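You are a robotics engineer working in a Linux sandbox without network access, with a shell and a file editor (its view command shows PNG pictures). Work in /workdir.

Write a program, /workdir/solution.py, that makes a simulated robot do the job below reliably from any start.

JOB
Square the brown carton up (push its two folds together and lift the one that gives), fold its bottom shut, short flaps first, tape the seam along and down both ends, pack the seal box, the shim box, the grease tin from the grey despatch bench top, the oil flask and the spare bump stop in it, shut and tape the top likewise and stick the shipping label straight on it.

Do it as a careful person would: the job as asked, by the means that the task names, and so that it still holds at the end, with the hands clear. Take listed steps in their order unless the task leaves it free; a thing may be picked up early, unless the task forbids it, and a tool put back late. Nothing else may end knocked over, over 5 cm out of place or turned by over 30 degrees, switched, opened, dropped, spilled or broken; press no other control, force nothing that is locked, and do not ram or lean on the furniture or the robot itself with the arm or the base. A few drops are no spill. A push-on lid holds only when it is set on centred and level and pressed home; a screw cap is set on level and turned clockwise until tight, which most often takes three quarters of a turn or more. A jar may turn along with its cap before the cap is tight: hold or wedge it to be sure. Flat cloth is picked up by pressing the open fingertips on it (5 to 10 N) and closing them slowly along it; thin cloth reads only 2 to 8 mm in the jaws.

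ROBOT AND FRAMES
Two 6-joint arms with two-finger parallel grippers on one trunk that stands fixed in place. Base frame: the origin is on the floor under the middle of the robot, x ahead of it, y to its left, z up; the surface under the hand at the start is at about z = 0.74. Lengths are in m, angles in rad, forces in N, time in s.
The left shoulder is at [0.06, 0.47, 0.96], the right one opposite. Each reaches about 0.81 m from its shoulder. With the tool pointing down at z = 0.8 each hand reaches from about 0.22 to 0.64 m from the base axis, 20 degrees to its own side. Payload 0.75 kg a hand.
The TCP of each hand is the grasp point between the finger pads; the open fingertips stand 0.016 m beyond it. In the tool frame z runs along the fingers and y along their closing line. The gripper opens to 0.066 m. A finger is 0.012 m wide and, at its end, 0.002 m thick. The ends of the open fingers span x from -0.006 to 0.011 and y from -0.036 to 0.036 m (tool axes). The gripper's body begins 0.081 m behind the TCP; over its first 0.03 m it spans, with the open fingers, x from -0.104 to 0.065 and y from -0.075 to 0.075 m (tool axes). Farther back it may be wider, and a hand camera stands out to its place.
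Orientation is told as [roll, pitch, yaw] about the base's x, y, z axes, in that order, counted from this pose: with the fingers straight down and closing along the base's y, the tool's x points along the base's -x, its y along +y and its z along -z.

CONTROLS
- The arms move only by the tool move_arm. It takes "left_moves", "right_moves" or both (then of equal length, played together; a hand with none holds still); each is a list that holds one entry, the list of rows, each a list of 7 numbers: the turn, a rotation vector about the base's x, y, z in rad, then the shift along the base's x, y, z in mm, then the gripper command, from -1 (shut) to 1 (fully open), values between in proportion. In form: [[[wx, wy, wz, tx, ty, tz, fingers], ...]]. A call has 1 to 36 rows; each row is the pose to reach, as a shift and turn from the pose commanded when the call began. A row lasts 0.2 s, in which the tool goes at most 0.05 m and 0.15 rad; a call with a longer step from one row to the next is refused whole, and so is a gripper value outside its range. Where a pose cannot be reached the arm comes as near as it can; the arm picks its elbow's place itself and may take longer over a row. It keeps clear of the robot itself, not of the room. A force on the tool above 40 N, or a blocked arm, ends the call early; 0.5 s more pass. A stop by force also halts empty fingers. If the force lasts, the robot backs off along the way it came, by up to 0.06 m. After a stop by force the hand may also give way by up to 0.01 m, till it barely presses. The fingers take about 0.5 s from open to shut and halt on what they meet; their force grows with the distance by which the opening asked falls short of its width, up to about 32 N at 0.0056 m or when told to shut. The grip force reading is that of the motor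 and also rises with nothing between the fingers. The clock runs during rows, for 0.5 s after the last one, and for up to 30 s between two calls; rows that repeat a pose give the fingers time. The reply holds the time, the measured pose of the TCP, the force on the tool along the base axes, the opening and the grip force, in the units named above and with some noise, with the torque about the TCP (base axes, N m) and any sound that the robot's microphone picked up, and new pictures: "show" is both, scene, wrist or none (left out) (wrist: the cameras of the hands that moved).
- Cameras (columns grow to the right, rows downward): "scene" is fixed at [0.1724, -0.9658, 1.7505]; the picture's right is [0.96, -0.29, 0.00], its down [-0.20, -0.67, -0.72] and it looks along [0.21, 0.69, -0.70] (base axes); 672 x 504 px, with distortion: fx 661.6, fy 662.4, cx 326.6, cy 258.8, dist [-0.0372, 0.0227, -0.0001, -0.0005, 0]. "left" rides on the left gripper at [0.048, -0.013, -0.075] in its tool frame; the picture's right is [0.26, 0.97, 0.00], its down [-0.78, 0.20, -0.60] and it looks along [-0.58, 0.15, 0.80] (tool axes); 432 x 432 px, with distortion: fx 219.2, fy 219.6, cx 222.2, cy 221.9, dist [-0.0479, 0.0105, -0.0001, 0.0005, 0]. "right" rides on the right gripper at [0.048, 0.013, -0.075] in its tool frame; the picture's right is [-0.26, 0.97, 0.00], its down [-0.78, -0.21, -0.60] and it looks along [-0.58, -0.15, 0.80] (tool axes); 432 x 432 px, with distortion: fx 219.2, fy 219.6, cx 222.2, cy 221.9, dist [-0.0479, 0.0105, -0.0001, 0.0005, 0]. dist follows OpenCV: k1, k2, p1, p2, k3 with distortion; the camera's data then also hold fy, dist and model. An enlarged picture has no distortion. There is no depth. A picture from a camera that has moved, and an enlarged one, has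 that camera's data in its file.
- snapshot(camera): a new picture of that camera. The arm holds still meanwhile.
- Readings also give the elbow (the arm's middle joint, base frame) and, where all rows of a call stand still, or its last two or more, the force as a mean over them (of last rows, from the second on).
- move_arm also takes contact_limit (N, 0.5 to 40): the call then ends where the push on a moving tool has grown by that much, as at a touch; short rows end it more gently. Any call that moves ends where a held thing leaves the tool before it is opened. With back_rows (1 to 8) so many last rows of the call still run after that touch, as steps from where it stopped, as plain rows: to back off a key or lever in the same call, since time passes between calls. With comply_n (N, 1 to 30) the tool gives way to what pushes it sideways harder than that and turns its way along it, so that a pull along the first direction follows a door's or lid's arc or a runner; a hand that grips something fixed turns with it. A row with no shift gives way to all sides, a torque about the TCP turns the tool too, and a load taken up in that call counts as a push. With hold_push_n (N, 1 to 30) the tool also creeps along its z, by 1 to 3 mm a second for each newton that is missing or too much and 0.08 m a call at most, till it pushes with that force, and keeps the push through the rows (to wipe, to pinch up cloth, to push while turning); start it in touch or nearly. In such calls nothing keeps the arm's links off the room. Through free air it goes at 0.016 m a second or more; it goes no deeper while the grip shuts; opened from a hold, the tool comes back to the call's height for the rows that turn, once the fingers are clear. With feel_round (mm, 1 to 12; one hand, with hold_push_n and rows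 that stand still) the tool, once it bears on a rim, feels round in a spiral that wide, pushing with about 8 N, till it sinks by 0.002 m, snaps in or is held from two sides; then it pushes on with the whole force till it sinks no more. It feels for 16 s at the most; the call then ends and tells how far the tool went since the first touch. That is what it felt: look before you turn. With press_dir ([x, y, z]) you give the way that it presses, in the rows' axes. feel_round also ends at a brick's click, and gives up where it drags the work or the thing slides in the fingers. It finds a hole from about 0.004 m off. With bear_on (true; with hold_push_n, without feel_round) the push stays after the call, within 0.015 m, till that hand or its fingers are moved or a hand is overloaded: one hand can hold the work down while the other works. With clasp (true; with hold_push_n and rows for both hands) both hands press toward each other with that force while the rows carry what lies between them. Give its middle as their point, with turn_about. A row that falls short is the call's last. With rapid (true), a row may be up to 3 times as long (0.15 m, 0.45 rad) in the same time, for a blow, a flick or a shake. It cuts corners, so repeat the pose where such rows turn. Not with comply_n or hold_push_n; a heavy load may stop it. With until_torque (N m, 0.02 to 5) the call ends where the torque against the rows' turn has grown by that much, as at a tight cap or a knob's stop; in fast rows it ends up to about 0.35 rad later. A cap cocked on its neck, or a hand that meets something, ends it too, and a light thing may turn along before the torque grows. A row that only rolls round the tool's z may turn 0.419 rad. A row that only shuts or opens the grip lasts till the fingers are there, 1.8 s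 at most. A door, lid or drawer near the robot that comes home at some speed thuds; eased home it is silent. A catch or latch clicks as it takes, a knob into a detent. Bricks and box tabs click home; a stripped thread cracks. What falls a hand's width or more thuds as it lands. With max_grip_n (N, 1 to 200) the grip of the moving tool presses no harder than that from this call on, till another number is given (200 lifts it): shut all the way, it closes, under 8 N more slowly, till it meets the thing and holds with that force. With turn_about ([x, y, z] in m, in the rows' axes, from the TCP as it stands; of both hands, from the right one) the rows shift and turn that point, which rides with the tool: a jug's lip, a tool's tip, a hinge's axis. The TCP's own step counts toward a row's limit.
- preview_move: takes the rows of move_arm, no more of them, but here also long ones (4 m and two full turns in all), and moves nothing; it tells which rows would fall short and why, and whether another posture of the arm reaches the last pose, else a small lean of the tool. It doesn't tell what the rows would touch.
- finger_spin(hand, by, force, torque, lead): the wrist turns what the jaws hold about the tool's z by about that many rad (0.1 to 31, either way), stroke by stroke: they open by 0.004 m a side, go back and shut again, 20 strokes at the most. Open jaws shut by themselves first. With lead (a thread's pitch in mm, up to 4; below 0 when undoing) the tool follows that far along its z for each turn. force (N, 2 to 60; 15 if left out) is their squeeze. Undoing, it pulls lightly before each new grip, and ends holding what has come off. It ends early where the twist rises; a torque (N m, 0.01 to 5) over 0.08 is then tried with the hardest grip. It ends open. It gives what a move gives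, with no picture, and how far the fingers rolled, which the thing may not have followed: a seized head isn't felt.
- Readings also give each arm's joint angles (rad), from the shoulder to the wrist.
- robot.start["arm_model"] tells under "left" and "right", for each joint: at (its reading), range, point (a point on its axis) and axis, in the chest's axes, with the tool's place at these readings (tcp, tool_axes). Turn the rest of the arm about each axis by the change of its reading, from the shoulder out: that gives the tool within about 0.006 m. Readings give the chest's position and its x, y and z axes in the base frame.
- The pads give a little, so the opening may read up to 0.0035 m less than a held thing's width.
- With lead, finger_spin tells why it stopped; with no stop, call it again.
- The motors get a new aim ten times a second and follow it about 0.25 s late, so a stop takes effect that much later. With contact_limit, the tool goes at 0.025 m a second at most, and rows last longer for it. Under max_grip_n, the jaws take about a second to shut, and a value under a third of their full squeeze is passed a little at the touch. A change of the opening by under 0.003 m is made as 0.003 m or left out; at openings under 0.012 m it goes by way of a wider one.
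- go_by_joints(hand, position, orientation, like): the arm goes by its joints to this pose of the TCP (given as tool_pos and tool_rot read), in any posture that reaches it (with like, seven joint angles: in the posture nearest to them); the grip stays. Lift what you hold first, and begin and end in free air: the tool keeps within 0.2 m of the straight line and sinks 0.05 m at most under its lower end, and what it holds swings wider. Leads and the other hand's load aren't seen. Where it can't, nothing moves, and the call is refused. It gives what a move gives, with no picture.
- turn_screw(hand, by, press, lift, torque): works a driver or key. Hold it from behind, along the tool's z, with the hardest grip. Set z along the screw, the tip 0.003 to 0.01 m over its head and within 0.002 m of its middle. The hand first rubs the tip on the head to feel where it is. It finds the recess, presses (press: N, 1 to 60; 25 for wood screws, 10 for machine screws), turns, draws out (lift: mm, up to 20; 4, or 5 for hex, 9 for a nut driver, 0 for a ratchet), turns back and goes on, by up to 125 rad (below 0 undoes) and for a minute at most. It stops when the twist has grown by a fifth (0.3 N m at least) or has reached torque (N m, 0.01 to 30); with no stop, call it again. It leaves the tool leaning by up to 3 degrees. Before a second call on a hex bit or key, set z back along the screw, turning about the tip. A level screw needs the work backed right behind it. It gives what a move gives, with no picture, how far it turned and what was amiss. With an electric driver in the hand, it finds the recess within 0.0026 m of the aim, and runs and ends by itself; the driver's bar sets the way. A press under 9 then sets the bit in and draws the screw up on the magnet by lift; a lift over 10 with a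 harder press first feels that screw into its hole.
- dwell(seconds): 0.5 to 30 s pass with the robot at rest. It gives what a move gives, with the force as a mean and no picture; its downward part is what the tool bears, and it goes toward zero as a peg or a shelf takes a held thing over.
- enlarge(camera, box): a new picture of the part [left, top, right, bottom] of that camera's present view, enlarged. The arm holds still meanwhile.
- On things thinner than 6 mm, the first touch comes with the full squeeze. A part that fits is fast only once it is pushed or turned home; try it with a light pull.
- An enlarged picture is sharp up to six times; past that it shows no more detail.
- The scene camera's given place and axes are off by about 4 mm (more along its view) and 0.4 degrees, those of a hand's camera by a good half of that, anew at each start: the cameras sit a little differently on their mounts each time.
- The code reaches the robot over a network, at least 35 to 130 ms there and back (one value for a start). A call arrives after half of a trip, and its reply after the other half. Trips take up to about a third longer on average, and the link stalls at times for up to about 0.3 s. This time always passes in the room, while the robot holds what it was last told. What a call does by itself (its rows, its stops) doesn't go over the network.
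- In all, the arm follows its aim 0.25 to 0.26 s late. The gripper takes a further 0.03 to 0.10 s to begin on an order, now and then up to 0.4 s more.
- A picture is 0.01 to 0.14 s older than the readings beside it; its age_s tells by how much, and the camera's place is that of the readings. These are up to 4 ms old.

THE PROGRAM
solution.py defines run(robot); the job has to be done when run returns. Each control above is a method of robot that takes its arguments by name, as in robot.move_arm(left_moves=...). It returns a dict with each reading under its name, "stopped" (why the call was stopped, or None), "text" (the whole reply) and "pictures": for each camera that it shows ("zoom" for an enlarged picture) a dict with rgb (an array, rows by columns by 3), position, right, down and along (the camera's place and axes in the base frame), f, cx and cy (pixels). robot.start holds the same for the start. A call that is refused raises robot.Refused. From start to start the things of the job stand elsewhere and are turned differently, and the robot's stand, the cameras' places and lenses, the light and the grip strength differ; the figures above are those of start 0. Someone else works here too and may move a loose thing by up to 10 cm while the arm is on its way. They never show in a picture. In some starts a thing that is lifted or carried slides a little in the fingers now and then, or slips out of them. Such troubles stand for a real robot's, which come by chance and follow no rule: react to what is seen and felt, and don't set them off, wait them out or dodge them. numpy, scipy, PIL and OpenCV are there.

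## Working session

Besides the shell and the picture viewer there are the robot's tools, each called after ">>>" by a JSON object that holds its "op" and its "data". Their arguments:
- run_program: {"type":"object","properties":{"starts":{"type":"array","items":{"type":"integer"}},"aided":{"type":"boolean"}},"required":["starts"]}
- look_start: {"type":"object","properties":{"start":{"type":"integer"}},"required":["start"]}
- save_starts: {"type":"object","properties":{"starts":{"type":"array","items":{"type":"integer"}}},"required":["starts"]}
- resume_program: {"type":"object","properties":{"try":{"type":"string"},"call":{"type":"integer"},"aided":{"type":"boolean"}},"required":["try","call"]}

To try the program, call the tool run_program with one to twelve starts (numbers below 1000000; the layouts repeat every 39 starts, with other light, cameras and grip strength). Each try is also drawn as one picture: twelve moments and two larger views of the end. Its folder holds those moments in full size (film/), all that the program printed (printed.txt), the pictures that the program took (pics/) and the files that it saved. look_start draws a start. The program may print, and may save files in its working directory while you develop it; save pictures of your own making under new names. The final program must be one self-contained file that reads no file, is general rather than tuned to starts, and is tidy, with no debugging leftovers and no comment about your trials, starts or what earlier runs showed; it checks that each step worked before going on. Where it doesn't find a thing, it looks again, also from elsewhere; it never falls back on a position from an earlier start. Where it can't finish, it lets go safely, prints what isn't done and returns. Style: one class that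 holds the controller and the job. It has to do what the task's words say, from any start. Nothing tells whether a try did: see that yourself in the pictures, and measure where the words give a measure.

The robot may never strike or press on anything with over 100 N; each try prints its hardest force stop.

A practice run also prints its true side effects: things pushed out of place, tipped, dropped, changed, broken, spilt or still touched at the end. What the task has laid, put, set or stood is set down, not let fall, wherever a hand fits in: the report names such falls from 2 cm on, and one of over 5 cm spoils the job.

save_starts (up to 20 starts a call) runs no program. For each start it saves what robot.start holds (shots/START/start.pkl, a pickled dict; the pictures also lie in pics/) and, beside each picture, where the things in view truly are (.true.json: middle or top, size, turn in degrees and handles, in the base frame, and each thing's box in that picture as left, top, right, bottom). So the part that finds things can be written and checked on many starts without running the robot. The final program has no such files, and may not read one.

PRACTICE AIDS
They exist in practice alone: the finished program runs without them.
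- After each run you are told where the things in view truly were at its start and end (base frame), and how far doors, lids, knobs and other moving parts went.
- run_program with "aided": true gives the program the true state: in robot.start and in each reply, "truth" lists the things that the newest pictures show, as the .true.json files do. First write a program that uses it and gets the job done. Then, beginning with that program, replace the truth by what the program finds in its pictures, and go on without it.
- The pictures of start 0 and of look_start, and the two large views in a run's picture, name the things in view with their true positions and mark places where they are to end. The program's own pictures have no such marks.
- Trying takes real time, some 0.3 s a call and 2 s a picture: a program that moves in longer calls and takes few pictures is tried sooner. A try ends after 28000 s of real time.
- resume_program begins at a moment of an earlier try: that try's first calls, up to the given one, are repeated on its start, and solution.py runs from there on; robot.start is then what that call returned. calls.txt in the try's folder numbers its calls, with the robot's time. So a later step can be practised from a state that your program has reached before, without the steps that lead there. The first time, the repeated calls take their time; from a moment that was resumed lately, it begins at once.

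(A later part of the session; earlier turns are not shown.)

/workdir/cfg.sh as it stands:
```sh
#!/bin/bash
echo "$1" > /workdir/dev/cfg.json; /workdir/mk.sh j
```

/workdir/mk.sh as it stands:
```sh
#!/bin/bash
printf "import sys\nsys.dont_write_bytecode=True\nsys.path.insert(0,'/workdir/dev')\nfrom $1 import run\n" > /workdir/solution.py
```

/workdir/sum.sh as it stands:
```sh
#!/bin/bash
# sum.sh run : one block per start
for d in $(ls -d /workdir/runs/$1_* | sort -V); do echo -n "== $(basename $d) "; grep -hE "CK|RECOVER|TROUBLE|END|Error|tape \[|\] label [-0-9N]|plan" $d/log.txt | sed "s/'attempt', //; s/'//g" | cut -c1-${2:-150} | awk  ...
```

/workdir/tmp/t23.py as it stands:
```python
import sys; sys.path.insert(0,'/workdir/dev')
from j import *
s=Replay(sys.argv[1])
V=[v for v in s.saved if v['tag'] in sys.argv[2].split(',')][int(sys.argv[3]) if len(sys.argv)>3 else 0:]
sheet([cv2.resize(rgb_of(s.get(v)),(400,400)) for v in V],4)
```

>>> {"op": "run_program", "data": {"starts": [22,23,51,10,25,27], "aided": true}}

```text
start 22: the program ran to its end; ended at 1760 s after 970 calls; force stops 0; side effects: none; picture: runs/114_start22/film.png
truly, at the start (base frame, m): brown carton middle [0.433, -0.148, 0.742], turned -77.0 degrees; seal box middle [0.294, 0.257, 0.756], turned 105.0 degrees; brown carton inside top [0.389, -0.158, 0.828], turned -77.0 degrees; shim box middle [0.262, 0.017, 0.751], turned 24.0 degrees; grease tin middle [0.274, 0.134, 0.753], turned 85.0 degrees; oil flask middle [0.434, 0.192, 0.755], turned 131.0 degrees; spare bump stop middle [0.354, 0.09, 0.76], turned -171.0 degrees; shipping label middle [0.565, 0.151, 0.815], turned -106.0 degrees; brown carton left bottom flap middle [0.337, -0.134, 0.749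], turned to 0.0 degrees (shut 90.0, open 0.0); brown carton front bottom flap middle [0.341, -0.169, 0.742], turned to 0.0 degrees (shut 90.0, open 0.0); brown carton left wall middle [0.425, -0.114, 0.749], turned to 2.0 degrees (shut 90.0, open 0.0); brown carton back bottom flap middle [0.379, -0.335, 0.752], turned to 0.0 degrees (shut 90.0, open 0.0); brown carton left top flap middle [0.512, -0.094, 0.749], turned to 0.0 degrees (shut 90.0, open 0.0); brown carton front top flap middle [0.524, -0.127, 0.742], turned to 0.0 degrees (shut 90.0, open 0.0); brown carton back wall middle [0.471, -0.314, 0.752], turned to 178.0 degrees (shut 90.0, open 0.0); brown carton right bottom flap middle [0.391, -0.368, 0.745], turned to -0.0 degrees (shut 90.0, open 0.0)
truly, at the end (base frame, m): brown carton middle [0.418, -0.029, 0.792], turned -36.0 degrees; shipping label middle [0.387, -0.068, 0.845], turned -127.0 degrees; red tape gun middle [0.403, -0.589, 0.769], turned 0.0 degrees; brown carton left top flap middle [0.306, -0.053, 0.839], turned to 90.0 degrees (shut 90.0, open 0.0); brown carton left wall middle [0.27, -0.028, 0.792], turned to 88.1 degrees (shut 90.0, open 0.0); brown carton front top flap middle [0.392, -0.064, 0.843], turned to 90.2 degrees (shut 90.0, open 0.0); brown carton back wall middle [0.319, -0.172, 0.792], turned to 91.9 degrees (shut 90.0, open 0.0); brown carton back top flap middle [0.345, -0.137, 0.843], turned to 90.2 degrees (shut 90.0, open 0.0); brown carton right top flap middle [0.431, -0.148, 0.839], turned to 90.0 degrees (shut 90.0, open 0.0); label feeder middle [0.59, 0.144, 0.777], turned -106.0 degrees
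truly, parts that move: brown carton left bottom flap turns from 90 (shut) to 0 (open) degrees: 0 at the start, 0 to 146.4 on the way, 89.7 at the end; brown carton front bottom flap turns from 90 (shut) to 0 (open) degrees: 0 at the start, 0 to 90.3 on the way, 90 at the end; brown carton left wall turns from 90 (shut) to 0 (open) degrees: 2 at the start, 2 to 95.3 on the way, 88.1 at the end; brown carton back bottom flap turns from 90 (shut) to 0 (open) degrees: 0 at the start, 0 to 90.3 on the way, 90.1 at the end; brown carton left top flap turns from 90 (shut) to 0 (open) degrees: 0 at the start, 0 to 146.1 on the way, 90 at the end; brown carton front top flap turns from 90 (shut) to 0 (open) degrees: 0 at the start, -24.3 to 90.3 on the way, 90.2 at the end; brown carton back wall turns from 90 (shut) to 0 (open) degrees: 178 at the start, 45 to 178 on the way, 91.9 at the end; brown carton right bottom flap turns from 90 (shut) to 0 (open) degrees: -0 at the start, -0.1 to 154.8 on the way, 89.8 at the end

start 23: the program ran to its end; ended at 1303 s after 713 calls; force stops 0; side effects: none; picture: runs/114_start23/film.png
truly, at the start (base frame, m): brown carton middle [0.392, -0.134, 0.742], turned -65.0 degrees; seal box middle [0.46, 0.166, 0.756], turned -45.0 degrees; brown carton inside top [0.352, -0.153, 0.828], turned -65.0 degrees; shim box middle [0.255, 0.022, 0.751], turned -98.0 degrees; grease tin middle [0.327, 0.058, 0.753], turned -24.0 degrees; oil flask middle [0.358, 0.245, 0.755], turned 58.0 degrees; spare bump stop middle [0.486, 0.066, 0.76], turned -79.0 degrees; shipping label middle [0.626, 0.085, 0.815], turned -66.0 degrees; brown carton left bottom flap middle [0.296, -0.14, 0.749], turned to 0.0 degrees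 (shut 90.0, open 0.0); brown carton front bottom flap middle [0.307, -0.173, 0.742], turned to 0.0 degrees (shut 90.0, open 0.0); brown carton left wall middle [0.378, -0.102, 0.749], turned to 2.0 degrees (shut 90.0, open 0.0); brown carton left top flap middle [0.459, -0.065, 0.749], turned to 0.0 degrees (shut 90.0, open 0.0); brown carton front top flap middle [0.477, -0.095, 0.742], turned to 0.0 degrees (shut 90.0, open 0.0); brown carton back bottom flap middle [0.377, -0.328, 0.752], turned to 0.0 degrees (shut 90.0, open 0.0); brown carton back wall middle [0.463, -0.289, 0.752], turned to 178.0 degrees (shut 90.0, open 0.0); brown carton right bottom flap middle [0.395, -0.358, 0.745], turned to -0.0 degrees (shut 90.0, open 0.0)
truly, at the end (base frame, m): brown carton middle [0.394, -0.032, 0.792], turned -36.0 degrees; shipping label middle [0.363, -0.07, 0.845], turned -125.0 degrees; brown carton left top flap middle [0.282, -0.057, 0.839], turned to 90.0 degrees (shut 90.0, open 0.0); brown carton left wall middle [0.246, -0.032, 0.792], turned to 88.1 degrees (shut 90.0, open 0.0); red tape gun middle [0.479, -0.545, 0.769], turned 2.0 degrees; brown carton front top flap middle [0.368, -0.067, 0.843], turned to 90.3 degrees (shut 90.0, open 0.0); brown carton back wall middle [0.296, -0.176, 0.792], turned to 91.9 degrees (shut 90.0, open 0.0); brown carton back top flap middle [0.321, -0.141, 0.843], turned to 90.2 degrees (shut 90.0, open 0.0); brown carton right top flap middle [0.408, -0.151, 0.839], turned to 90.0 degrees (shut 90.0, open 0.0); brown carton right wall middle [0.443, -0.176, 0.792], turned to 88.1 degrees (shut 90.0, open 0.0)
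truly, parts that move: brown carton left bottom flap turns from 90 (shut) to 0 (open) degrees: 0 at the start, 0 to 146 on the way, 89.7 at the end; brown carton front bottom flap turns from 90 (shut) to 0 (open) degrees: 0 at the start, 0 to 90.3 on the way, 90.1 at the end; brown carton left wall turns from 90 (shut) to 0 (open) degrees: 2 at the start, 2 to 135 on the way, 88.1 at the end; brown carton left top flap turns from 90 (shut) to 0 (open) degrees: 0 at the start, 0 to 145.4 on the way, 90 at the end; brown carton front top flap turns from 90 (shut) to 0 (open) degrees: 0 at the start, -23.6 to 90.3 on the way, 90.3 at the end; brown carton back bottom flap turns from 90 (shut) to 0 (open) degrees: 0 at the start, 0 to 90.4 on the way, 90.1 at the end; brown carton back wall turns from 90 (shut) to 0 (open) degrees: 178 at the start, 45 to 178 on the way, 91.9 at the end; brown carton right bottom flap turns from 90 (shut) to 0 (open) degrees: -0 at the start, -0.1 to 156 on the way, 89.7 at the end

start 51: the program ran to its end; ended at 739 s after 429 calls; force stops 0; side effects: none; picture: runs/114_start51/film.png
truly, at the start (base frame, m): brown carton middle [0.393, -0.043, 0.742], turned -109.0 degrees; seal box middle [0.37, 0.384, 0.756], turned 96.0 degrees; brown carton inside top [0.351, -0.029, 0.828], turned -109.0 degrees; shim box middle [0.231, 0.133, 0.751], turned 71.0 degrees; grease tin middle [0.39, 0.162, 0.753], turned 116.0 degrees; oil flask middle [0.443, 0.287, 0.755], turned -93.0 degrees; spare bump stop middle [0.238, 0.268, 0.76], turned -1.0 degrees; shipping label middle [0.554, 0.245, 0.815], turned -72.0 degrees; label feeder middle [0.579, 0.253, 0.777], turned -72.0 degrees; brown carton left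 bottom flap middle [0.32, 0.019, 0.749], turned to 0.0 degrees (shut 90.0, open 0.0); brown carton front bottom flap middle [0.305, -0.013, 0.742], turned to 0.0 degrees (shut 90.0, open 0.0); brown carton left wall middle [0.405, -0.01, 0.749], turned to 2.0 degrees (shut 90.0, open 0.0); brown carton back bottom flap middle [0.249, -0.173, 0.752], turned to 0.0 degrees (shut 90.0, open 0.0); brown carton back wall middle [0.338, -0.204, 0.752], turned to 178.0 degrees (shut 90.0, open 0.0); brown carton left top flap middle [0.49, -0.039, 0.749], turned to 0.0 degrees (shut 90.0, open 0.0); brown carton front top flap middle [0.482, -0.074, 0.742], turned to 0.0 degrees (shut 90.0, open 0.0)
truly, at the end (base frame, m): brown carton middle [0.423, -0.036, 0.792], turned -87.0 degrees; seal box middle [0.292, -0.041, 0.762], turned 92.0 degrees; brown carton inside top [0.337, -0.041, 0.748], turned -87.0 degrees; shim box middle [0.283, 0.361, 0.751], turned 146.0 degrees; grease tin middle [0.44, 0.464, 0.753], turned 56.0 degrees; oil flask middle [0.443, 0.287, 0.755], turned -93.0 degrees; spare bump stop middle [0.238, 0.268, 0.76], turned -1.0 degrees; shipping label middle [0.554, 0.245, 0.815], turned -72.0 degrees; brown carton right top flap middle [0.344, -0.166, 0.882], turned to 0.3 degrees (shut 90.0, open 0.0); brown carton back top flap middle [0.251, -0.052, 0.886], turned to 1.2 degrees (shut 90.0, open 0.0); brown carton right wall middle [0.343, -0.166, 0.792], turned to 87.7 degrees (shut 90.0, open 0.0); brown carton front top flap middle [0.424, -0.036, 0.886], turned to -1.2 degrees (shut 90.0, open 0.0); brown carton back wall middle [0.25, -0.052, 0.792], turned to 92.3 degrees (shut 90.0, open 0.0); brown carton right bottom flap middle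 [0.34, -0.123, 0.748], turned to 93.0 degrees (shut 90.0, open 0.0); brown carton left top flap middle [0.33, 0.077, 0.882], turned to 0.0 degrees (shut 90.0, open 0.0); brown carton back bottom flap middle [0.293, -0.05, 0.742], turned to 90.3 degrees (shut 90.0, open 0.0)
truly, parts that move: brown carton left bottom flap turns from 90 (shut) to 0 (open) degrees: 0 at the start, 0 to 145.8 on the way, 90 at the end; brown carton front bottom flap turns from 90 (shut) to 0 (open) degrees: 0 at the start, 0 to 90.3 on the way, 90.2 at the end; brown carton left wall turns from 90 (shut) to 0 (open) degrees: 2 at the start, 2 to 135 on the way, 87.7 at the end; brown carton back bottom flap turns from 90 (shut) to 0 (open) degrees: 0 at the start, 0 to 90.3 on the way, 90.3 at the end; brown carton back wall turns from 90 (shut) to 0 (open) degrees: 178 at the start, 45 to 178 on the way, 92.3 at the end; brown carton left top flap turns from 90 (shut) to 0 (open) degrees: 0 at the start, 0 to 0 on the way, 0 at the end; brown carton front top flap turns from 90 (shut) to 0 (open) degrees: 0 at the start, -1.4 to 0.8 on the way, -1.2 at the end; brown carton back top flap turns from 90 (shut) to 0 (open) degrees: 0 at the start, 0 to 1.3 on the way, 1.2 at the end

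start 10: the program ran to its end; ended at 594 s after 359 calls; force stops 0; side effects: none; picture: runs/114_start10/film.png
truly, at the start (base frame, m): brown carton middle [0.333, -0.234, 0.742], turned -80.0 degrees; seal box middle [0.242, 0.132, 0.756], turned -160.0 degrees; brown carton inside top [0.289, -0.241, 0.828], turned -80.0 degrees; shim box middle [0.345, -0.036, 0.751], turned -68.0 degrees; grease tin middle [0.538, -0.109, 0.753], turned 70.0 degrees; oil flask middle [0.335, 0.212, 0.755], turned 178.0 degrees; spare bump stop middle [0.382, 0.117, 0.76], turned 4.0 degrees; shipping label middle [0.474, 0.017, 0.815], turned -75.0 degrees; label feeder middle [0.499, 0.024, 0.777], turned -75.0 degrees; brown carton left wall middle [0.327, -0.199, 0.749], turned to 2.0 degrees (shut 90.0, open 0.0); brown carton back wall middle [0.362, -0.401, 0.752], turned to 178.0 degrees (shut 90.0, open 0.0); brown carton front bottom flap middle [0.24, -0.25, 0.742], turned to 0.0 degrees (shut 90.0, open 0.0); brown carton front top flap middle [0.425, -0.218, 0.742], turned to 0.0 degrees (shut 90.0, open 0.0); brown carton left bottom flap middle [0.238, -0.214, 0.749], turned to 0.0 degrees (shut 90.0, open 0.0); brown carton left top flap middle [0.415, -0.184, 0.749], turned to 0.0 degrees (shut 90.0, open 0.0); brown carton back bottom flap middle [0.269, -0.417, 0.752], turned to 0.0 degrees (shut 90.0, open 0.0)
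truly, at the end (base frame, m): brown carton middle [0.248, -0.077, 0.861], turned -80.0 degrees; seal box middle [0.551, 0.242, 0.756], turned -25.0 degrees; brown carton inside top [0.305, -0.067, 0.94], turned -80.0 degrees; shim box middle [0.502, 0.16, 0.751], turned 3.0 degrees; grease tin middle [0.234, 0.121, 0.753], turned 75.0 degrees; spare bump stop middle [0.416, 0.142, 0.76], turned 9.0 degrees; shipping label middle [0.474, 0.017, 0.815], turned -75.0 degrees; brown carton right bottom flap middle [0.307, -0.193, 0.98], turned to 1.3 degrees (shut 90.0, open 0.0); brown carton left bottom flap middle [0.265, 0.046, 0.981], turned to 0.1 degrees (shut 90.0, open 0.0); brown carton back bottom flap middle [0.362, -0.064, 1.022], turned to 0.1 degrees (shut 90.0, open 0.0); brown carton right wall middle [0.347, -0.187, 0.9], turned to 87.4 degrees (shut 90.0, open 0.0); brown carton left wall middle [0.304, 0.053, 0.9], turned to 87.4 degrees (shut 90.0, open 0.0); brown carton back wall middle [0.403, -0.057, 0.938], turned to 92.6 degrees (shut 90.0, open 0.0); brown carton front bottom flap middle [0.207, -0.084, 0.946], turned to 0.2 degrees (shut 90.0, open 0.0); brown carton left top flap middle [0.343, 0.06, 0.819], turned to 0.0 degrees (shut 90.0, open 0.0); brown carton right top flap middle [0.385, -0.18, 0.819], turned to 0.0 degrees (shut 90.0, open 0.0)
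truly, parts that move: brown carton left wall turns from 90 (shut) to 0 (open) degrees: 2 at the start, 2 to 135 on the way, 87.4 at the end; brown carton back wall turns from 90 (shut) to 0 (open) degrees: 178 at the start, 45 to 178 on the way, 92.6 at the end; brown carton front bottom flap turns from 90 (shut) to 0 (open) degrees: 0 at the start, 0 to 0.2 on the way, 0.2 at the end; brown carton front top flap turns from 90 (shut) to 0 (open) degrees: 0 at the start, 0 to 2.6 on the way, 2.6 at the end; brown carton left bottom flap turns from 90 (shut) to 0 (open) degrees: 0 at the start, 0 to 0.1 on the way, 0.1 at the end; brown carton left top flap turns from 90 (shut) to 0 (open) degrees: 0 at the start, 0 to 0 on the way, 0 at the end; brown carton back bottom flap turns from 90 (shut) to 0 (open) degrees: 0 at the start, 0 to 0.1 on the way, 0.1 at the end; brown carton right wall turns from 90 (shut) to 0 (open) degrees: 2 at the start, 2 to 135 on the way, 87.4 at the end

start 25: the program ran to its end; ended at 513 s after 305 calls; force stops 0; side effects: none; picture: runs/114_start25/film.png
truly, at the start (base frame, m): seal box middle [0.442, 0.228, 0.756], turned -107.0 degrees; brown carton inside top [0.479, -0.172, 0.828], turned -84.0 degrees; shim box middle [0.398, 0.067, 0.751], turned -97.0 degrees; grease tin middle [0.484, 0.124, 0.753], turned -28.0 degrees; oil flask middle [0.558, 0.219, 0.755], turned 172.0 degrees; spare bump stop middle [0.541, 0.007, 0.76], turned 117.0 degrees; shipping label middle [0.674, 0.161, 0.815], turned -79.0 degrees; brown carton front bottom flap middle [0.43, -0.177, 0.742], turned to 0.0 degrees (shut 90.0, open 0.0); brown carton left bottom flap middle [0.431, -0.142, 0.749], turned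 to 0.0 degrees (shut 90.0, open 0.0); brown carton back bottom flap middle [0.447, -0.346, 0.752], turned to 0.0 degrees (shut 90.0, open 0.0); brown carton left wall middle [0.52, -0.133, 0.749], turned to 2.0 degrees (shut 90.0, open 0.0); brown carton right bottom flap middle [0.455, -0.381, 0.745], turned to -0.0 degrees (shut 90.0, open 0.0); brown carton back wall middle [0.541, -0.337, 0.752], turned to 178.0 degrees (shut 90.0, open 0.0); brown carton right wall middle [0.544, -0.372, 0.745], turned to 2.0 degrees (shut 90.0, open 0.0); brown carton left top flap middle [0.61, -0.124, 0.749], turned to 0.0 degrees (shut 90.0, open 0.0); brown carton front top flap middle [0.617, -0.158, 0.742], turned to 0.0 degrees (shut 90.0, open 0.0)
truly, at the end (base frame, m): seal box middle [0.465, 0.3, 0.756], turned -23.0 degrees; brown carton inside top [0.404, -0.061, 0.831], turned -90.0 degrees; shim box middle [0.653, 0.28, 0.751], turned -65.0 degrees; grease tin middle [0.57, 0.302, 0.753], turned -48.0 degrees; oil flask middle [0.558, 0.219, 0.755], turned 172.0 degrees; spare bump stop middle [0.377, 0.182, 0.76], turned 137.0 degrees; shipping label middle [0.674, 0.161, 0.815], turned -79.0 degrees; brown carton right wall middle [0.449, -0.267, 0.755], turned to 4.9 degrees (shut 90.0, open 0.0); brown carton left wall middle [0.449, -0.027, 0.755], turned to 4.9 degrees (shut 90.0, open 0.0); brown carton back wall middle [0.449, -0.231, 0.766], turned to 175.1 degrees (shut 90.0, open 0.0); brown carton right bottom flap middle [0.359, -0.267, 0.755], turned to -0.1 degrees (shut 90.0, open 0.0); brown carton left top flap middle [0.539, -0.027, 0.755], turned to 0.2 degrees (shut 90.0, open 0.0); brown carton right top flap middle [0.539, -0.267,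 0.756], turned to 0.1 degrees (shut 90.0, open 0.0); brown carton left bottom flap middle [0.359, -0.027, 0.754], turned to 0.1 degrees (shut 90.0, open 0.0); brown carton back bottom flap middle [0.355, -0.231, 0.765], turned to 0.4 degrees (shut 90.0, open 0.0); brown carton front top flap middle [0.543, -0.062, 0.745], turned to 0.1 degrees (shut 90.0, open 0.0)
truly, parts that move: brown carton front bottom flap turns from 90 (shut) to 0 (open) degrees: 0 at the start, 0 to 0.4 on the way, 0.2 at the end; brown carton left bottom flap turns from 90 (shut) to 0 (open) degrees: 0 at the start, 0 to 0.2 on the way, 0.1 at the end; brown carton back bottom flap turns from 90 (shut) to 0 (open) degrees: 0 at the start, 0 to 0.4 on the way, 0.4 at the end; brown carton left wall turns from 90 (shut) to 0 (open) degrees: 2 at the start, 2 to 7.5 on the way, 4.9 at the end; brown carton right bottom flap turns from 90 (shut) to 0 (open) degrees: -0 at the start, -0.1 to 0.2 on the way, -0.1 at the end; brown carton back wall turns from 90 (shut) to 0 (open) degrees: 178 at the start, 172.5 to 178 on the way, 175.1 at the end; brown carton right wall turns from 90 (shut) to 0 (open) degrees: 2 at the start, 2 to 7.5 on the way, 4.9 at the end; brown carton left top flap turns from 90 (shut) to 0 (open) degrees: 0 at the start, 0 to 0.2 on the way, 0.2 at the end

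start 27: the program ran to its end; ended at 1205 s after 682 calls; force stops 0; side effects: none; picture: runs/114_start27/film.png
truly, at the start (base frame, m): brown carton middle [0.347, -0.138, 0.742], turned -96.0 degrees; seal box middle [0.46, 0.24, 0.756], turned -163.0 degrees; brown carton inside top [0.302, -0.134, 0.828], turned -96.0 degrees; shim box middle [0.268, 0.326, 0.751], turned -53.0 degrees; grease tin middle [0.313, 0.068, 0.753], turned 41.0 degrees; oil flask middle [0.41, 0.162, 0.755], turned 176.0 degrees; spare bump stop middle [0.415, 0.078, 0.76], turned 105.0 degrees; shipping label middle [0.568, 0.152, 0.815], turned -73.0 degrees; brown carton left wall middle [0.35, -0.103, 0.749], turned to 2.0 degrees (shut 90.0, open 0.0); brown carton left bottom flap middle [0.261, -0.094, 0.749], turned to 0.0 degrees (shut 90.0, open 0.0); brown carton front bottom flap middle [0.253, -0.129, 0.742], turned to 0.0 degrees (shut 90.0, open 0.0); brown carton left top flap middle [0.44, -0.112, 0.749], turned to 0.0 degrees (shut 90.0, open 0.0); brown carton front top flap middle [0.44, -0.147, 0.742], turned to 0.0 degrees (shut 90.0, open 0.0); brown carton back wall middle [0.33, -0.307, 0.752], turned to 178.0 degrees (shut 90.0, open 0.0); brown carton back bottom flap middle [0.237, -0.298, 0.752], turned to 0.0 degrees (shut 90.0, open 0.0); brown carton back top flap middle [0.424, -0.316, 0.752], turned to 0.0 degrees (shut 90.0, open 0.0)
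truly, at the end (base frame, m): brown carton middle [0.41, -0.025, 0.792], turned -35.0 degrees; shipping label middle [0.387, -0.061, 0.845], turned -124.0 degrees; red tape gun middle [0.409, -0.594, 0.769], turned 0.0 degrees; brown carton left top flap middle [0.299, -0.051, 0.839], turned to 90.0 degrees (shut 90.0, open 0.0); brown carton left wall middle [0.263, -0.027, 0.792], turned to 88.0 degrees (shut 90.0, open 0.0); brown carton front top flap middle [0.385, -0.06, 0.843], turned to 90.2 degrees (shut 90.0, open 0.0); brown carton back wall middle [0.314, -0.17, 0.792], turned to 92.0 degrees (shut 90.0, open 0.0); brown carton back top flap middle [0.339, -0.135, 0.843], turned to 90.2 degrees (shut 90.0, open 0.0); brown carton right top flap middle [0.426, -0.144, 0.839], turned to 90.0 degrees (shut 90.0, open 0.0); label feeder middle [0.593, 0.159, 0.777], turned -73.0 degrees
truly, parts that move: brown carton left wall turns from 90 (shut) to 0 (open) degrees: 2 at the start, 2 to 135 on the way, 88 at the end; brown carton left bottom flap turns from 90 (shut) to 0 (open) degrees: 0 at the start, 0 to 145.9 on the way, 89.7 at the end; brown carton front bottom flap turns from 90 (shut) to 0 (open) degrees: 0 at the start, 0 to 90.3 on the way, 90 at the end; brown carton left top flap turns from 90 (shut) to 0 (open) degrees: 0 at the start, 0 to 145.5 on the way, 90 at the end; brown carton front top flap turns from 90 (shut) to 0 (open) degrees: 0 at the start, -23.4 to 90.3 on the way, 90.2 at the end; brown carton back wall turns from 90 (shut) to 0 (open) degrees: 178 at the start, 45 to 178 on the way, 92 at the end; brown carton back bottom flap turns from 90 (shut) to 0 (open) degrees: 0 at the start, 0 to 90.3 on the way, 90.1 at the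 end; brown carton back top flap turns from 90 (shut) to 0 (open) degrees: 0 at the start, -19.5 to 90.3 on the way, 90.2 at the end
```

```bash
cd /workdir; ./sum.sh 114 190 | grep -v "label None"; grep -h DROP runs/114_*/log.txt | cut -d' ' -f4- | tr '\n' ';'
```

```text
== 114_start10 [67 113] plan (0.32,-0.06,-90) (0.35,-0.12,-38) (0.31,-0.07,-83) slide 0.08 t21 edges 0.18 0.30 fit [30, 9, 4]
survey:68 clear:200 square:267 
[296 505] RECOVER the carton was not found in a shape that it can have [stand_up, locate]
[317 535] RECOVER the carton was not found in a shape that it can have [recover, locate]
[338 565] RECOVER the carton was not found in a shape that it can have [recover, locate]
[359 594] RECOVER the carton was not found in a shape that it can have [recover, locate]
[359 594] TROUBLE the carton was not found in a shape that it can have [recover, locate]
== 114_start22 [62 96] plan (0.36,0.04,-90) (0.37,-0.10,-38) (0.35,-0.05,-83) slide 0.08 t0 edges 0.18 0.39 fit [0, 0, 0]
survey:63 clear:170 square:238 stand:255 short1:270 
[356 639] tape [0. 1. 1.]
[356 639] RECOVER the tape does not cover the seam and both ends [seal]
[371 658] tape [0. 1. 1.]
[440 802] tape [0.5 1.  1. ]
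[440 802] RECOVER the tape does not cover the seam and both ends [seal]
[455 822] tape [0.5 1.  1. ]
[522 964] tape [1. 1. 1.]
bottom:523 turn:554 seal:585 shim:615 grease:645 oil:673 spare:702 short2:729 
[813 1478] tape [0. 1. 1.]
[813 1478] RECOVER the tape does not cover the seam and both ends [seal]
[828 1499] tape [0. 1. 1.]
[896 1642] tape [1. 1. 1.]
top:897 
[968 1756] label -2.0000000000000027 ([0.387, -0.068, 0.845], -127.0, 0)
label:969 
[970 1760] END
== 114_start23 [62 102] plan (0.36,0.06,-90) (0.36,-0.10,-38) (0.37,-0.03,-83) slide 0 t0 edges 0.24 0.40 fit [0, 0, 0]
survey:63 clear:164 square:225 stand:242 short1:257 
[342 634] tape [1. 1. 1.]
bottom:343 turn:375 seal:404 shim:432 grease:460 oil:490 spare:519 short2:546 
[631 1154] tape [1. 1. 1.]
top:632 
[711 1299] label 0.0 ([0.363, -0.07, 0.845], -125.0, 0)
label:712 
[713 1303] END
== 114_start25 [62 102] plan (0.44,0.04,-90) (0.43,-0.06,-38) (0.44,0.01,-69) slide 0 t7 edges 0.33 0.35 fit [0, 23, 0]
survey:63 clear:148 
[195 322] RECOVER row 6 (right hand): the arm was blocked (hand on something outside) [square, open_blank, move, play]
[240 398] RECOVER row 3 (left hand): the arm was blocked (hand on something outside) [square, open_blank, move, play]
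[273 456] RECOVER row 3 (right hand): the arm was blocked (hand on something outside) [square, open_blank, move, play]
[305 513] RECOVER row 6 (left hand): the arm was blocked (hand on something outside) [square, open_blank, move, play]
[305 513] TROUBLE a move was stopped (stopped in row 6 (left hand): the arm was blocked (hand on something outside); the commanded pose is now the measured one) [square, open_blank, move, pl
== 114_start27 [64 113] plan (0.36,0.04,-90) (0.37,-0.10,-38) (0.35,-0.05,-83) slide 0.04 t0 edges 0.19 0.40 fit [1, 0, 0]
survey:65 clear:128 square:191 stand:208 short1:223 
[310 570] tape [1. 1. 1.]
bottom:311 turn:342 seal:371 shim:401 grease:429 oil:458 spare:499 short2:525 
[606 1075] tape [1. 1. 1.]
top:607 
[680 1201] label 2.0000000000000027 ([0.387, -0.061, 0.845], -124.0, 0)
label:681 
[682 1205] END
== 114_start51 [62 104] plan (0.36,0.10,-90) (0.37,-0.10,-38) (0.35,-0.05,-83) slide 0.04 t3 edges 0.21 0.50 fit [1, 0, 0]
survey:63 clear:105 square:171 stand:188 short1:203 
[293 554] tape [1. 1. 1.]
bottom:294 turn:325 seal:353 
[366 671] RECOVER a finger came down on the shim box [pack, take_item, pick]
[387 694] RECOVER a finger came down on the shim box [pack, take_item, pick]
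[408 716] RECOVER a finger came down on the shim box [pack, take_item, pick]
[429 739] RECOVER a finger came down on the shim box [pack, take_item, pick]
[429 739] TROUBLE a finger came down on the shim box [pack, take_item, pick]
seal 9 t24 e-0;shim 7 t24 e-1;grea 10 t24 e0;oil  11 t24 e3;spar 9 t24 e1;seal 8 t24 e-1;shim 12 t26 e4;grea 12 t24 e3;oil  12 t33 e3;spar 11 t24 e2;seal 10 t24 e-1;shim 10 t35 e1;grea 14 t24 e2;oil  9 t26 e0;spar 17 t25 e9;seal 9 t24 e-3;
```

```bash
cd /workdir && echo 51; awk -F'[][ ]' '$2>352 && $2<390' runs/114_start51/log.txt | cut -c1-210; echo 25; awk -F'[][ ]' '$2>147 && $2<275' runs/114_start25/log.txt | cut -c1-210 | grep -v share
```

```text
51
[353 658] CK seal 353 real 37
[356 662] find shim box [0.29  0.358] 145 err [ 7. -3.] -1 
[358 666] text left hand out of reach, approached as far as the arm can: row 2 (row 2: the arm would meet the robot's body; short by 0.013 m and 0.017 rad)
[360 666] find shim box [0.29  0.358] 145 err [ 7. -3.] -1 
[361 668] text left hand out of reach, approached as far as the arm can: row 1 (row 1: the arm would meet the robot's body; short by 0.02 m and 0.017 rad)
[362 668] text left hand out of reach, approached as far as the arm can: row 1 (row 1: the arm would meet the robot's body; short by 0.021 m and 0.0 rad)
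[363 669] text left hand out of reach, approached as far as the arm can: row 1 (row 1: the arm would meet the robot's body; short by 0.023 m and 0.0 rad)
[365 670] find shim box [0.289 0.359] 145 err [ 6. -2.] -1 
[366 671] text left hand out of reach, approached as far as the arm can: row 1 (row 1: the arm would meet the robot's body; short by 0.01 m and 0.0 rad)
[366 671] RECOVER a finger came down on the shim box ['attempt', 'pack', 'take_item', 'pick']
[366 671] L [0.252 0.407 0.848] e[-34.  43.  84.] F[2 0 4] o0.0660 R [ 0.26  -0.48   1.064] e[0. 0. 4.] F[ 1  0 -1] o0.0660
[367 672] text left hand out of reach, approached as far as the arm can: row 1 (row 1: the arm would meet the robot's body; short by 0.012 m and 0.0 rad)
[374 680] locate [ 0.343 -0.048] -87 err [ 7. -4.  2. -0.] moved [-0.  0. -0.] th 92/92 [1 4 2 4] [ 1  0 -1  0 90 93 90 90]
[374 680]   share 0.92
[377 684] find shim box [0.291 0.357] 145 err [ 8. -4.] -1 
[379 688] text left hand out of reach, approached as far as the arm can: row 2 (row 2: the arm would meet the robot's body; short by 0.016 m and 0.017 rad)
[381 689] find shim box [0.29  0.358] 145 err [ 7. -3.] -1 
[382 690] text left hand out of reach, approached as far as the arm can: row 1 (row 1: the arm would meet the robot's body; short by 0.017 m and 0.017 rad)
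[383 691] text left hand out of reach, approached as far as the arm can: row 1 (row 1: the arm would meet the robot's body; short by 0.03 m and 0.017 rad)
[384 692] text left hand out of reach, approached as far as the arm can: row 1 (row 1: the arm would meet the robot's body; short by 0.032 m and 0.017 rad)
[386 693] find shim box [0.29  0.358] 145 err [ 7. -3.] -1 
[387 694] text left hand out of reach, approached as far as the arm can: row 1 (row 1: the arm would meet the robot's body; short by 0.011 m and 0.0 rad)
[387 694] RECOVER a finger came down on the shim box ['attempt', 'pack', 'take_item', 'pick']
[387 694] L [0.253 0.406 0.847] e[-34.  42.  83.] F[2 2 5] o0.0660 R [ 0.254 -0.199  1.037] e[ 0. -3. -1.] F[-1  0  2] o0.0660
[388 694] text left hand out of reach, approached as far as the arm can: row 1 (row 1: the arm would meet the robot's body; short by 0.011 m and 0.0 rad)
25
[148 238] CK clear 148 real 104
[161 261] locate [ 0.458 -0.173] -93 err [-3. -0. -1.  0.] moved [20. -8. -3.] th 2/2 [0 0 0 0] [0 0 0 0 0 0 0 0]
[173 279] locate [ 0.446 -0.165] -91 err [-3. -0. -1.  0.] moved [ 8. -0. -1.] th 2/2 [0 0 0 0] [0 0 0 0 0 0 0 0]
[189 308] locate [ 0.448 -0.161] -91 err [-3. -0. -1.  0.] moved [2. 5. 0.] th 2/2 [0 0 0 0] [0 0 0 0 0 0 0 0]
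[195 322] RECOVER row 6 (right hand): the arm was blocked (hand on something outside) ['attempt', 'square', 'open_blank', 'move', 'play']
[195 322] L [0.441 0.05  0.754] e[0. 0. 0.] F[-3  1  1] o0.0660 R [ 0.444 -0.378  0.773] e[0. 0. 0.] F[1 0 0] o0.0660
[203 334] locate [ 0.453 -0.167] -92 err [-3.  0. -1.  0.] moved [ 5. -6. -1.] th 2/2 [0 0 0 0] [0 0 0 0 0 0 0 0]
[215 351] locate [ 0.443 -0.164] -91 err [-3. -0. -1.  0.] moved [ 5.  1. -1.] th 1/2 [0 0 0 0] [0 0 0 0 0 0 0 0]
[232 381] locate [ 0.446 -0.162] -91 err [-3.  0. -1.  0.] moved [ 3.  2. -0.] th 1/2 [0 0 0 0] [0 0 0 0 0 0 0 0]
[240 398] RECOVER row 3 (left hand): the arm was blocked (hand on something outside) ['attempt', 'square', 'open_blank', 'move', 'play']
[240 398] L [0.449 0.06  0.755] e[0. 0. 0.] F[0 0 0] o0.0660 R [ 0.442 -0.368  0.782] e[0. 0. 0.] F[0 0 4] o0.0660
[248 409] locate [ 0.441 -0.158] -91 err [-3. -0. -1.  0.] moved [-5.  4.  0.] th 1/2 [0 0 0 0] [0 0 0 0 0 0 0 0]
[265 439] locate [ 0.443 -0.154] -91 err [-3.  0. -1.  0.] moved [2. 4. 0.] th 1/2 [0 1 0 1] [0 0 0 0 0 0 0 0]
[273 456] RECOVER row 3 (right hand): the arm was blocked (hand on something outside) ['attempt', 'square', 'open_blank', 'move', 'play']
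[273 456] L [0.439 0.061 0.754] e[0. 0. 0.] F[-1  1 -1] o0.0660 R [ 0.443 -0.367  0.782] e[0. 0. 0.] F[ 1 -1  0] o0.0660
```

```bash
cd /workdir && grep -E "sight|roll|tape \[|locate" runs/114_start22/log.txt | awk -F'[][ ]' '$2>290 && $2<530' | cut -c1-150 | grep -vE "\[-0.1[1-6]|\[-0.0[378]|\[-0.1 " | head -70; python3 tmp/t23.py 114_start22 tape
```

```text
[295 508] locate [ 0.369 -0.103] -35 err [-4. -6.  1. -0.] moved [5. 1. 3.] th 88/88 [90 90 90 90] [90 94 90 90  0  0  2  0]
[314 546] sight 0.84 [ -6.5  -1.7  -2.8  -0.3 -10.8  -0.4] err (array([-0., -5.,  0.]), array([ 0., -0., -1.]))
[315 549]   roll [ 0.154  0.016 90.     0.     0.   ] -> [155.  -3.  13.] o0.0218
[316 551]   roll [ 0.136  0.009 90.    -2.5    0.   ] -> [133.   2.  10.] o0.0220
[317 554]   roll [ 0.133  0.045 90.    -4.5    0.   ] -> [120.   4.  47.] o0.0228
[318 555]   roll [ 0.133  0.055 90.    -3.5    0.   ] -> [116.   6.  60.] o0.0228
[319 556]   roll [ 0.133  0.06  90.    -3.5    0.   ] -> [115.   6.  62.] o0.0228
[320 557]   roll [ 0.133  0.064 90.    -3.5    0.   ] -> [105.   8.  68.] o0.0218
[321 559]   roll [ 0.106  0.066 88.     0.    -7.   ] -> [105.   1.  67.] o0.0218
[322 562]   roll [ 0.04   0.066 80.    -1.    -8.   ] -> [35.  1. 66.] o0.0218
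[349 630] locate [ 0.369 -0.103] -35 err [-3. -5.  0. -0.] moved [-0.  0. -0.] th 88/88 [90 90 90 90] [90 94 90 90  0  0  1  0]
[356 639] tape [0. 1. 1.]
[364 650] locate [ 0.369 -0.103] -35 err [-3. -5.  1. -0.] moved [-0. -0.  0.] th 88/88 [91 88 89 87] [90 94 90 90  0  0  1  0]
[371 658] tape [0. 1. 1.]
[382 674] locate [ 0.369 -0.103] -35 err [-4. -5.  1. -0.] moved [ 0. -0.  0.] th 88/88 [90 90 90 90] [90 94 90 90  0  0  1  0]
[400 712] sight 0.84 [ -9.5  -1.7  -4.   -0.2 -10.4  -0.4] err (array([-0., -4.,  0.]), array([ 0., -0., -3.]))
[401 714]   roll [ 0.154  0.016 90.     0.     0.   ] -> [155.  -3.  10.] o0.0218
[402 716]   roll [ 0.136  0.009 90.    -2.5    0.   ] -> [133.   1.  11.] o0.0220
[403 719]   roll [ 0.133  0.045 90.    -4.5    0.   ] -> [119.   6.  51.] o0.0228
[404 720]   roll [ 0.133  0.055 90.    -3.5    0.   ] -> [114.   7.  61.] o0.0230
[405 722]   roll [ 0.106  0.066 88.     0.    -7.   ] -> [119.  -6.  56.] o0.0228
[406 725]   roll [ 0.04   0.066 80.    -1.    -8.   ] -> [33.  1. 67.] o0.0218
[433 793] locate [ 0.369 -0.103] -36 err [-4. -5.  0. -0.] moved [-0.  0. -0.] th 88/88 [90 90 89 90] [90 94 90 90  1  0  0  0]
[440 802] tape [0.5 1.  1. ]
[448 813] locate [ 0.369 -0.103] -36 err [-4. -5.  1. -1.] moved [-0. -0. -0.] th 88/88 [89 87 89 86] [90 94 90 90  1  0  0  0]
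[455 822] tape [0.5 1.  1. ]
[466 837] locate [ 0.369 -0.104] -36 err [-4. -5.  0. -1.] moved [ 0. -1. -0.] th 88/88 [90 90 90 90] [90 94 90 90  1  0  0  0]
[484 875] sight 0.83 [-7.5 -1.3 -5.1 -0.1 -9.7 -0.4] err (array([ 1., -5.,  0.]), array([ 0., -1., -3.]))
[485 878]   roll [ 0.154  0.016 90.     0.     0.   ] -> [154.  -4.  11.] o0.0218
[486 880]   roll [ 0.136  0.009 90.    -2.5    0.   ] -> [134.  -0.   8.] o0.0218
[487 883]   roll [ 0.134  0.045 90.    -4.5    0.   ] -> [119.   3.  51.] o0.0230
[488 884]   roll [ 0.134  0.055 90.    -3.5    0.   ] -> [115.   5.  60.] o0.0230
[489 885]   roll [ 0.107  0.066 88.     0.    -7.   ] -> [119.  -7.  53.] o0.0230
[490 889]   roll [ 0.04   0.066 80.    -1.    -8.   ] -> [36. -1. 62.] o0.0218
[515 955] locate [ 0.369 -0.104] -35 err [-3. -4.  0. -0.] moved [-0. -0.  0.] th 88/88 [90 90 89 90] [90 94 90 90  2  0 -1  0]
[522 964] tape [1. 1. 1.]
```

View /workdir/tmp/m1.png

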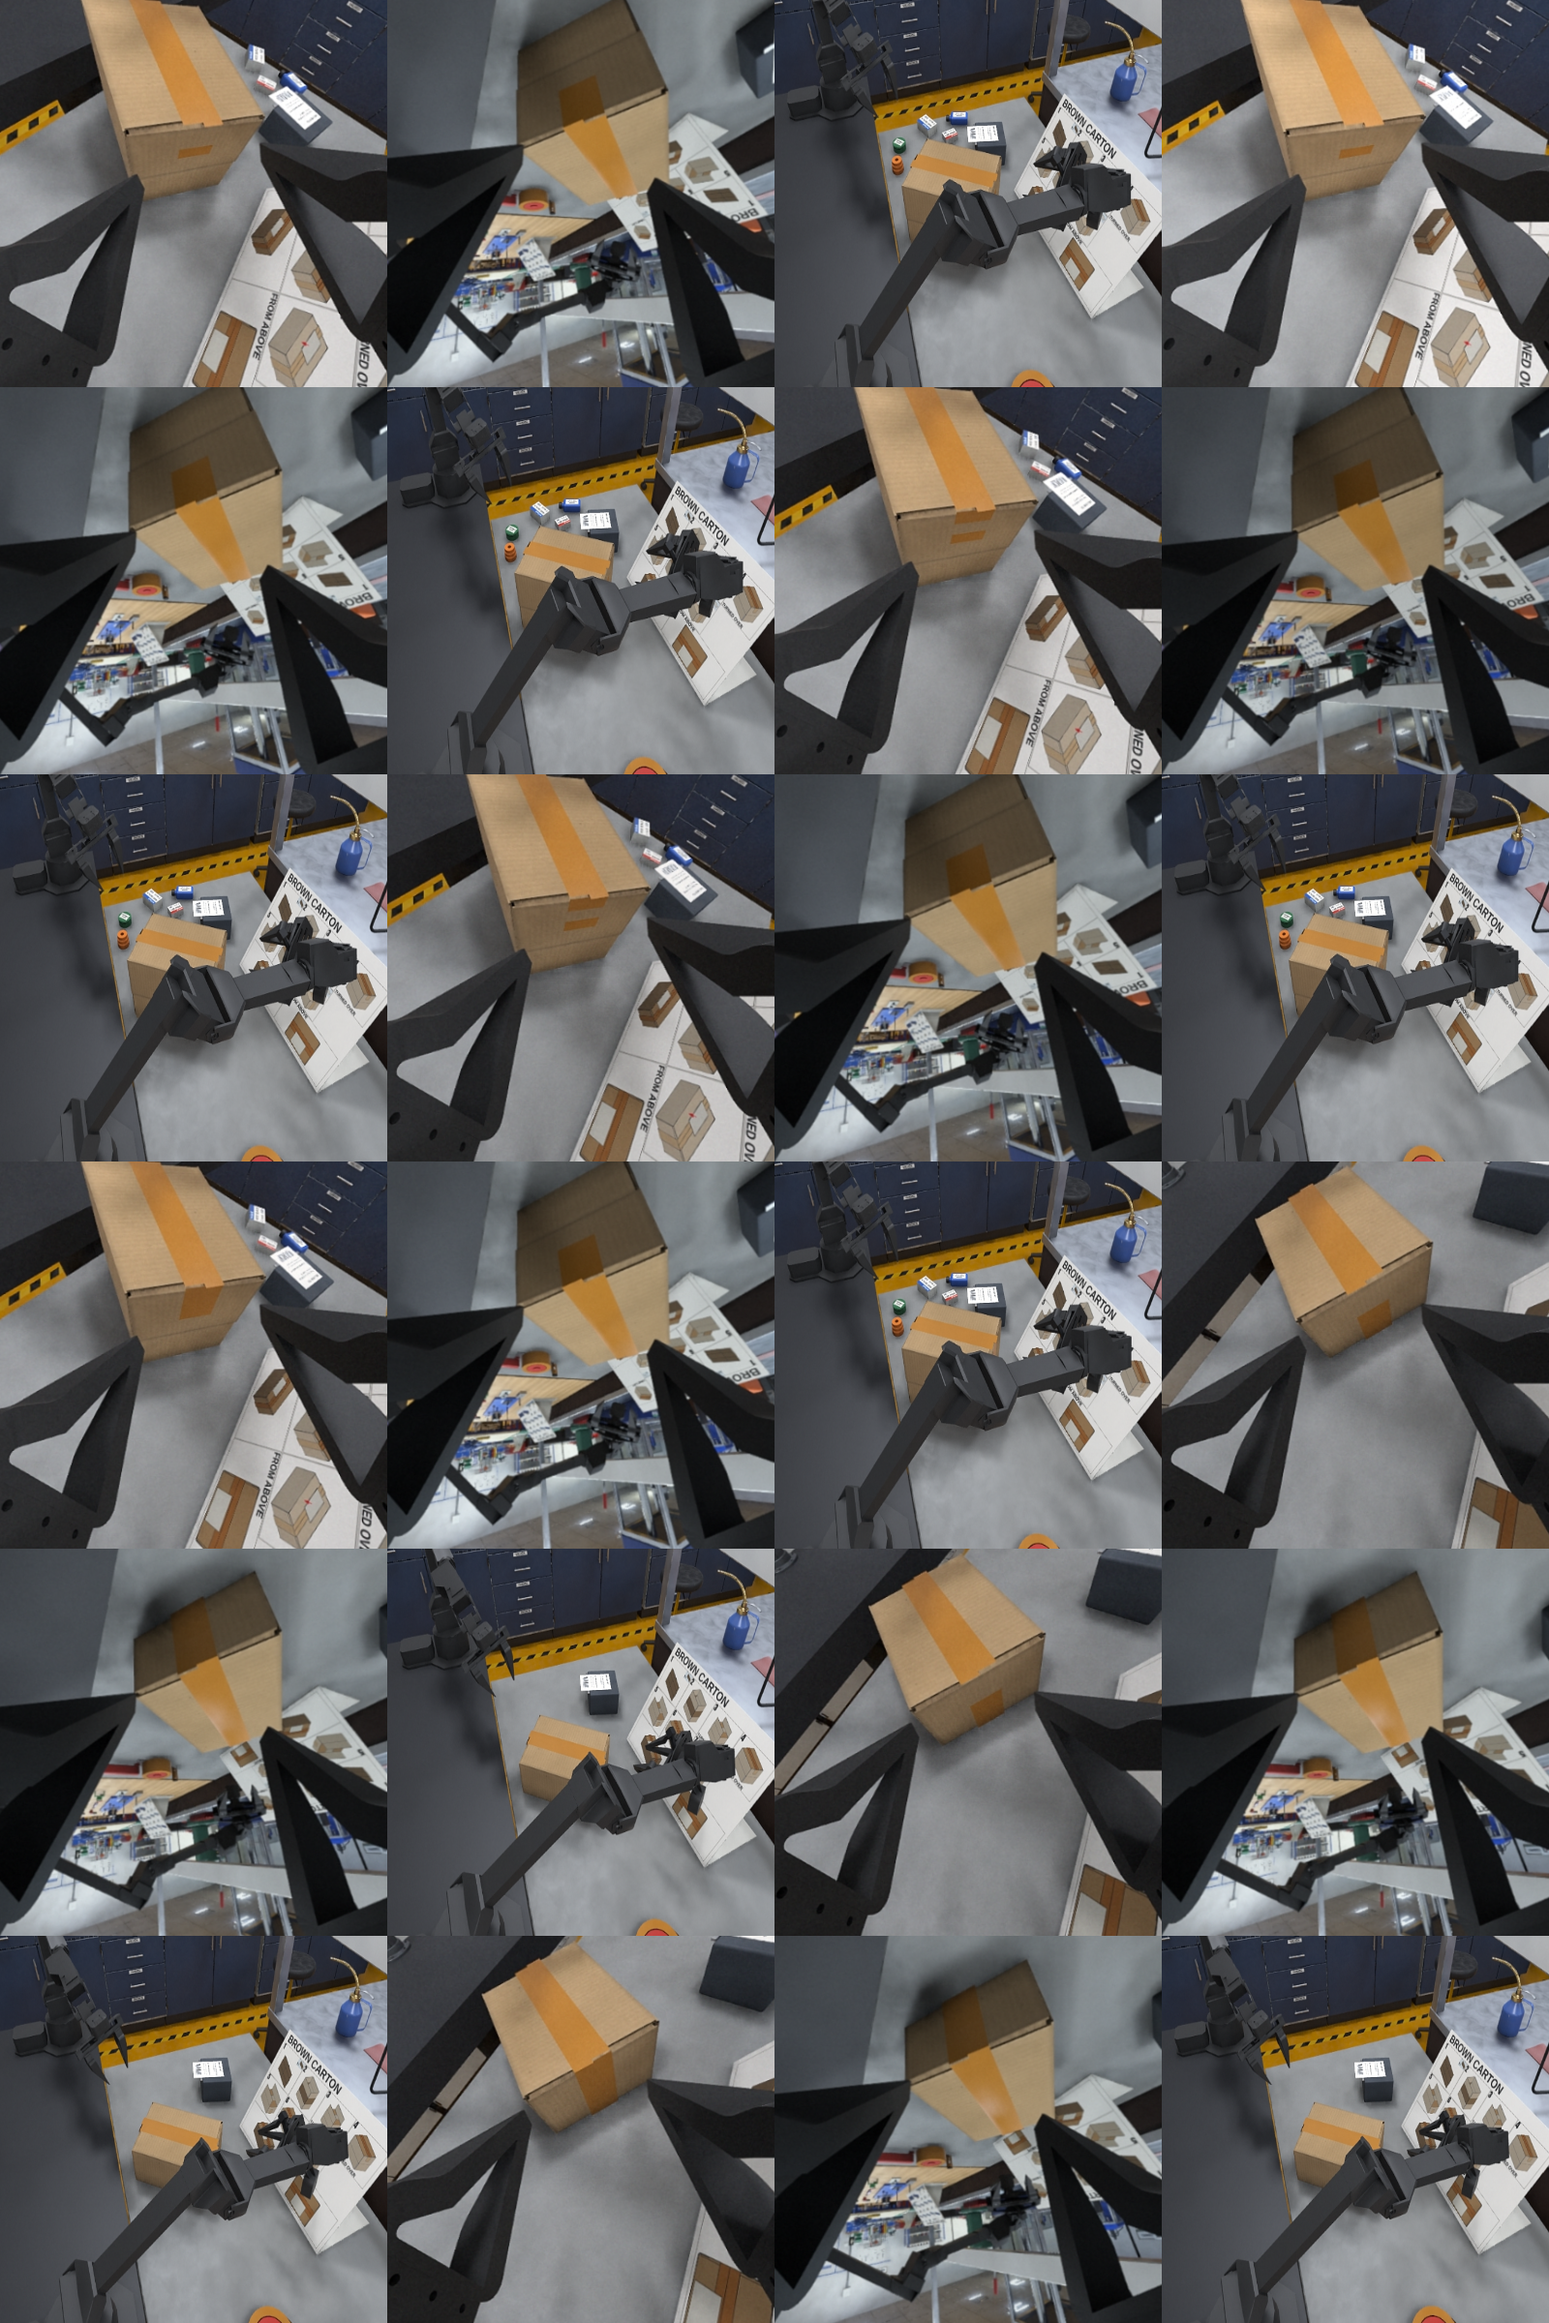

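```bash
cd /workdir && for s in 22 23 27 51; do echo $s; grep -E "sight|roll \[|tape \[" runs/114_start$s/log.txt | grep -vE "roll \[-|roll \[ 0.154|roll \[ 0.04 " | sed 's/^\[[0-9 ]*\] *//; s/roll \[[^]]*\] -> //; s/sight.*err/\nerr/; s/array//g; s/o0.0/o/' | tr '\n' ' ' | sed 's/err/\n err/g; s/  */ /g; s/\.//g'; echo; done; ./cfg.sh '{"resume":["114_start22","short1"],"stop":"bottom","fatal":1,"rolls":2}'
```

```text
22
 
 err (([-0, -5, 0]), ([ 0, -0, -1])) [133 2 10] o220 [120 4 47] o228 [116 6 60] o228 [115 6 62] o228 [105 8 68] o218 [105 1 67] o218 tape [0 1 1] tape [0 1 1] 
 err (([-0, -4, 0]), ([ 0, -0, -3])) [133 1 11] o220 [119 6 51] o228 [114 7 61] o230 [119 -6 56] o228 tape [05 1 1 ] tape [05 1 1 ] 
 err (([ 1, -5, 0]), ([ 0, -1, -3])) [134 -0 8] o218 [119 3 51] o230 [115 5 60] o230 [119 -7 53] o230 tape [1 1 1] 
 err (([ 1, -9, 0]), ([-0, -0, 4])) [134 1 8] o220 [121 5 43] o228 [119 5 54] o228 [115 7 61] o227 [122 -6 53] o225 tape [0 1 1] tape [0 1 1] 
 err (([ 1, -7, 0]), ([-0, -0, -1])) [134 -1 7] o220 [120 0 43] o230 [118 3 55] o230 [115 3 62] o228 [123 -9 54] o225 tape [1 1 1] 
23
 
 err (([ 2, 1, -1]), ([1, 0, 0])) [133 -0 8] o219 [120 1 45] o224 [117 2 58] o224 [115 3 62] o224 [105 5 66] o219 [104 1 64] o216 tape [1 1 1] 
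 err (([ 4, 1, -2]), ([-0, -0, -2])) [132 1 7] o219 [119 2 42] o227 [116 5 56] o224 [115 4 60] o224 [103 6 65] o219 [104 1 62] o219 tape [1 1 1] 
27
 
 err (([ 2, -4, -1]), ([ 0, -1, -3])) [139 2 11] o218 [132 4 53] o219 [124 8 63] o220 [112 8 66] o219 [114 2 64] o219 tape [1 1 1] 
 err (([ 1, -6, -0]), ([ 0, -0, -0])) [138 -1 9] o218 [131 -0 46] o221 [124 3 59] o221 [110 5 63] o219 [109 -2 62] o218 tape [1 1 1] 
51
 
 err (([ 5, -4, -1]), ([-0, -0, 0])) [134 0 9] o220 [125 2 47] o223 [120 4 59] o223 [108 7 65] o220 [108 0 64] o220 tape [1 1 1] 
```

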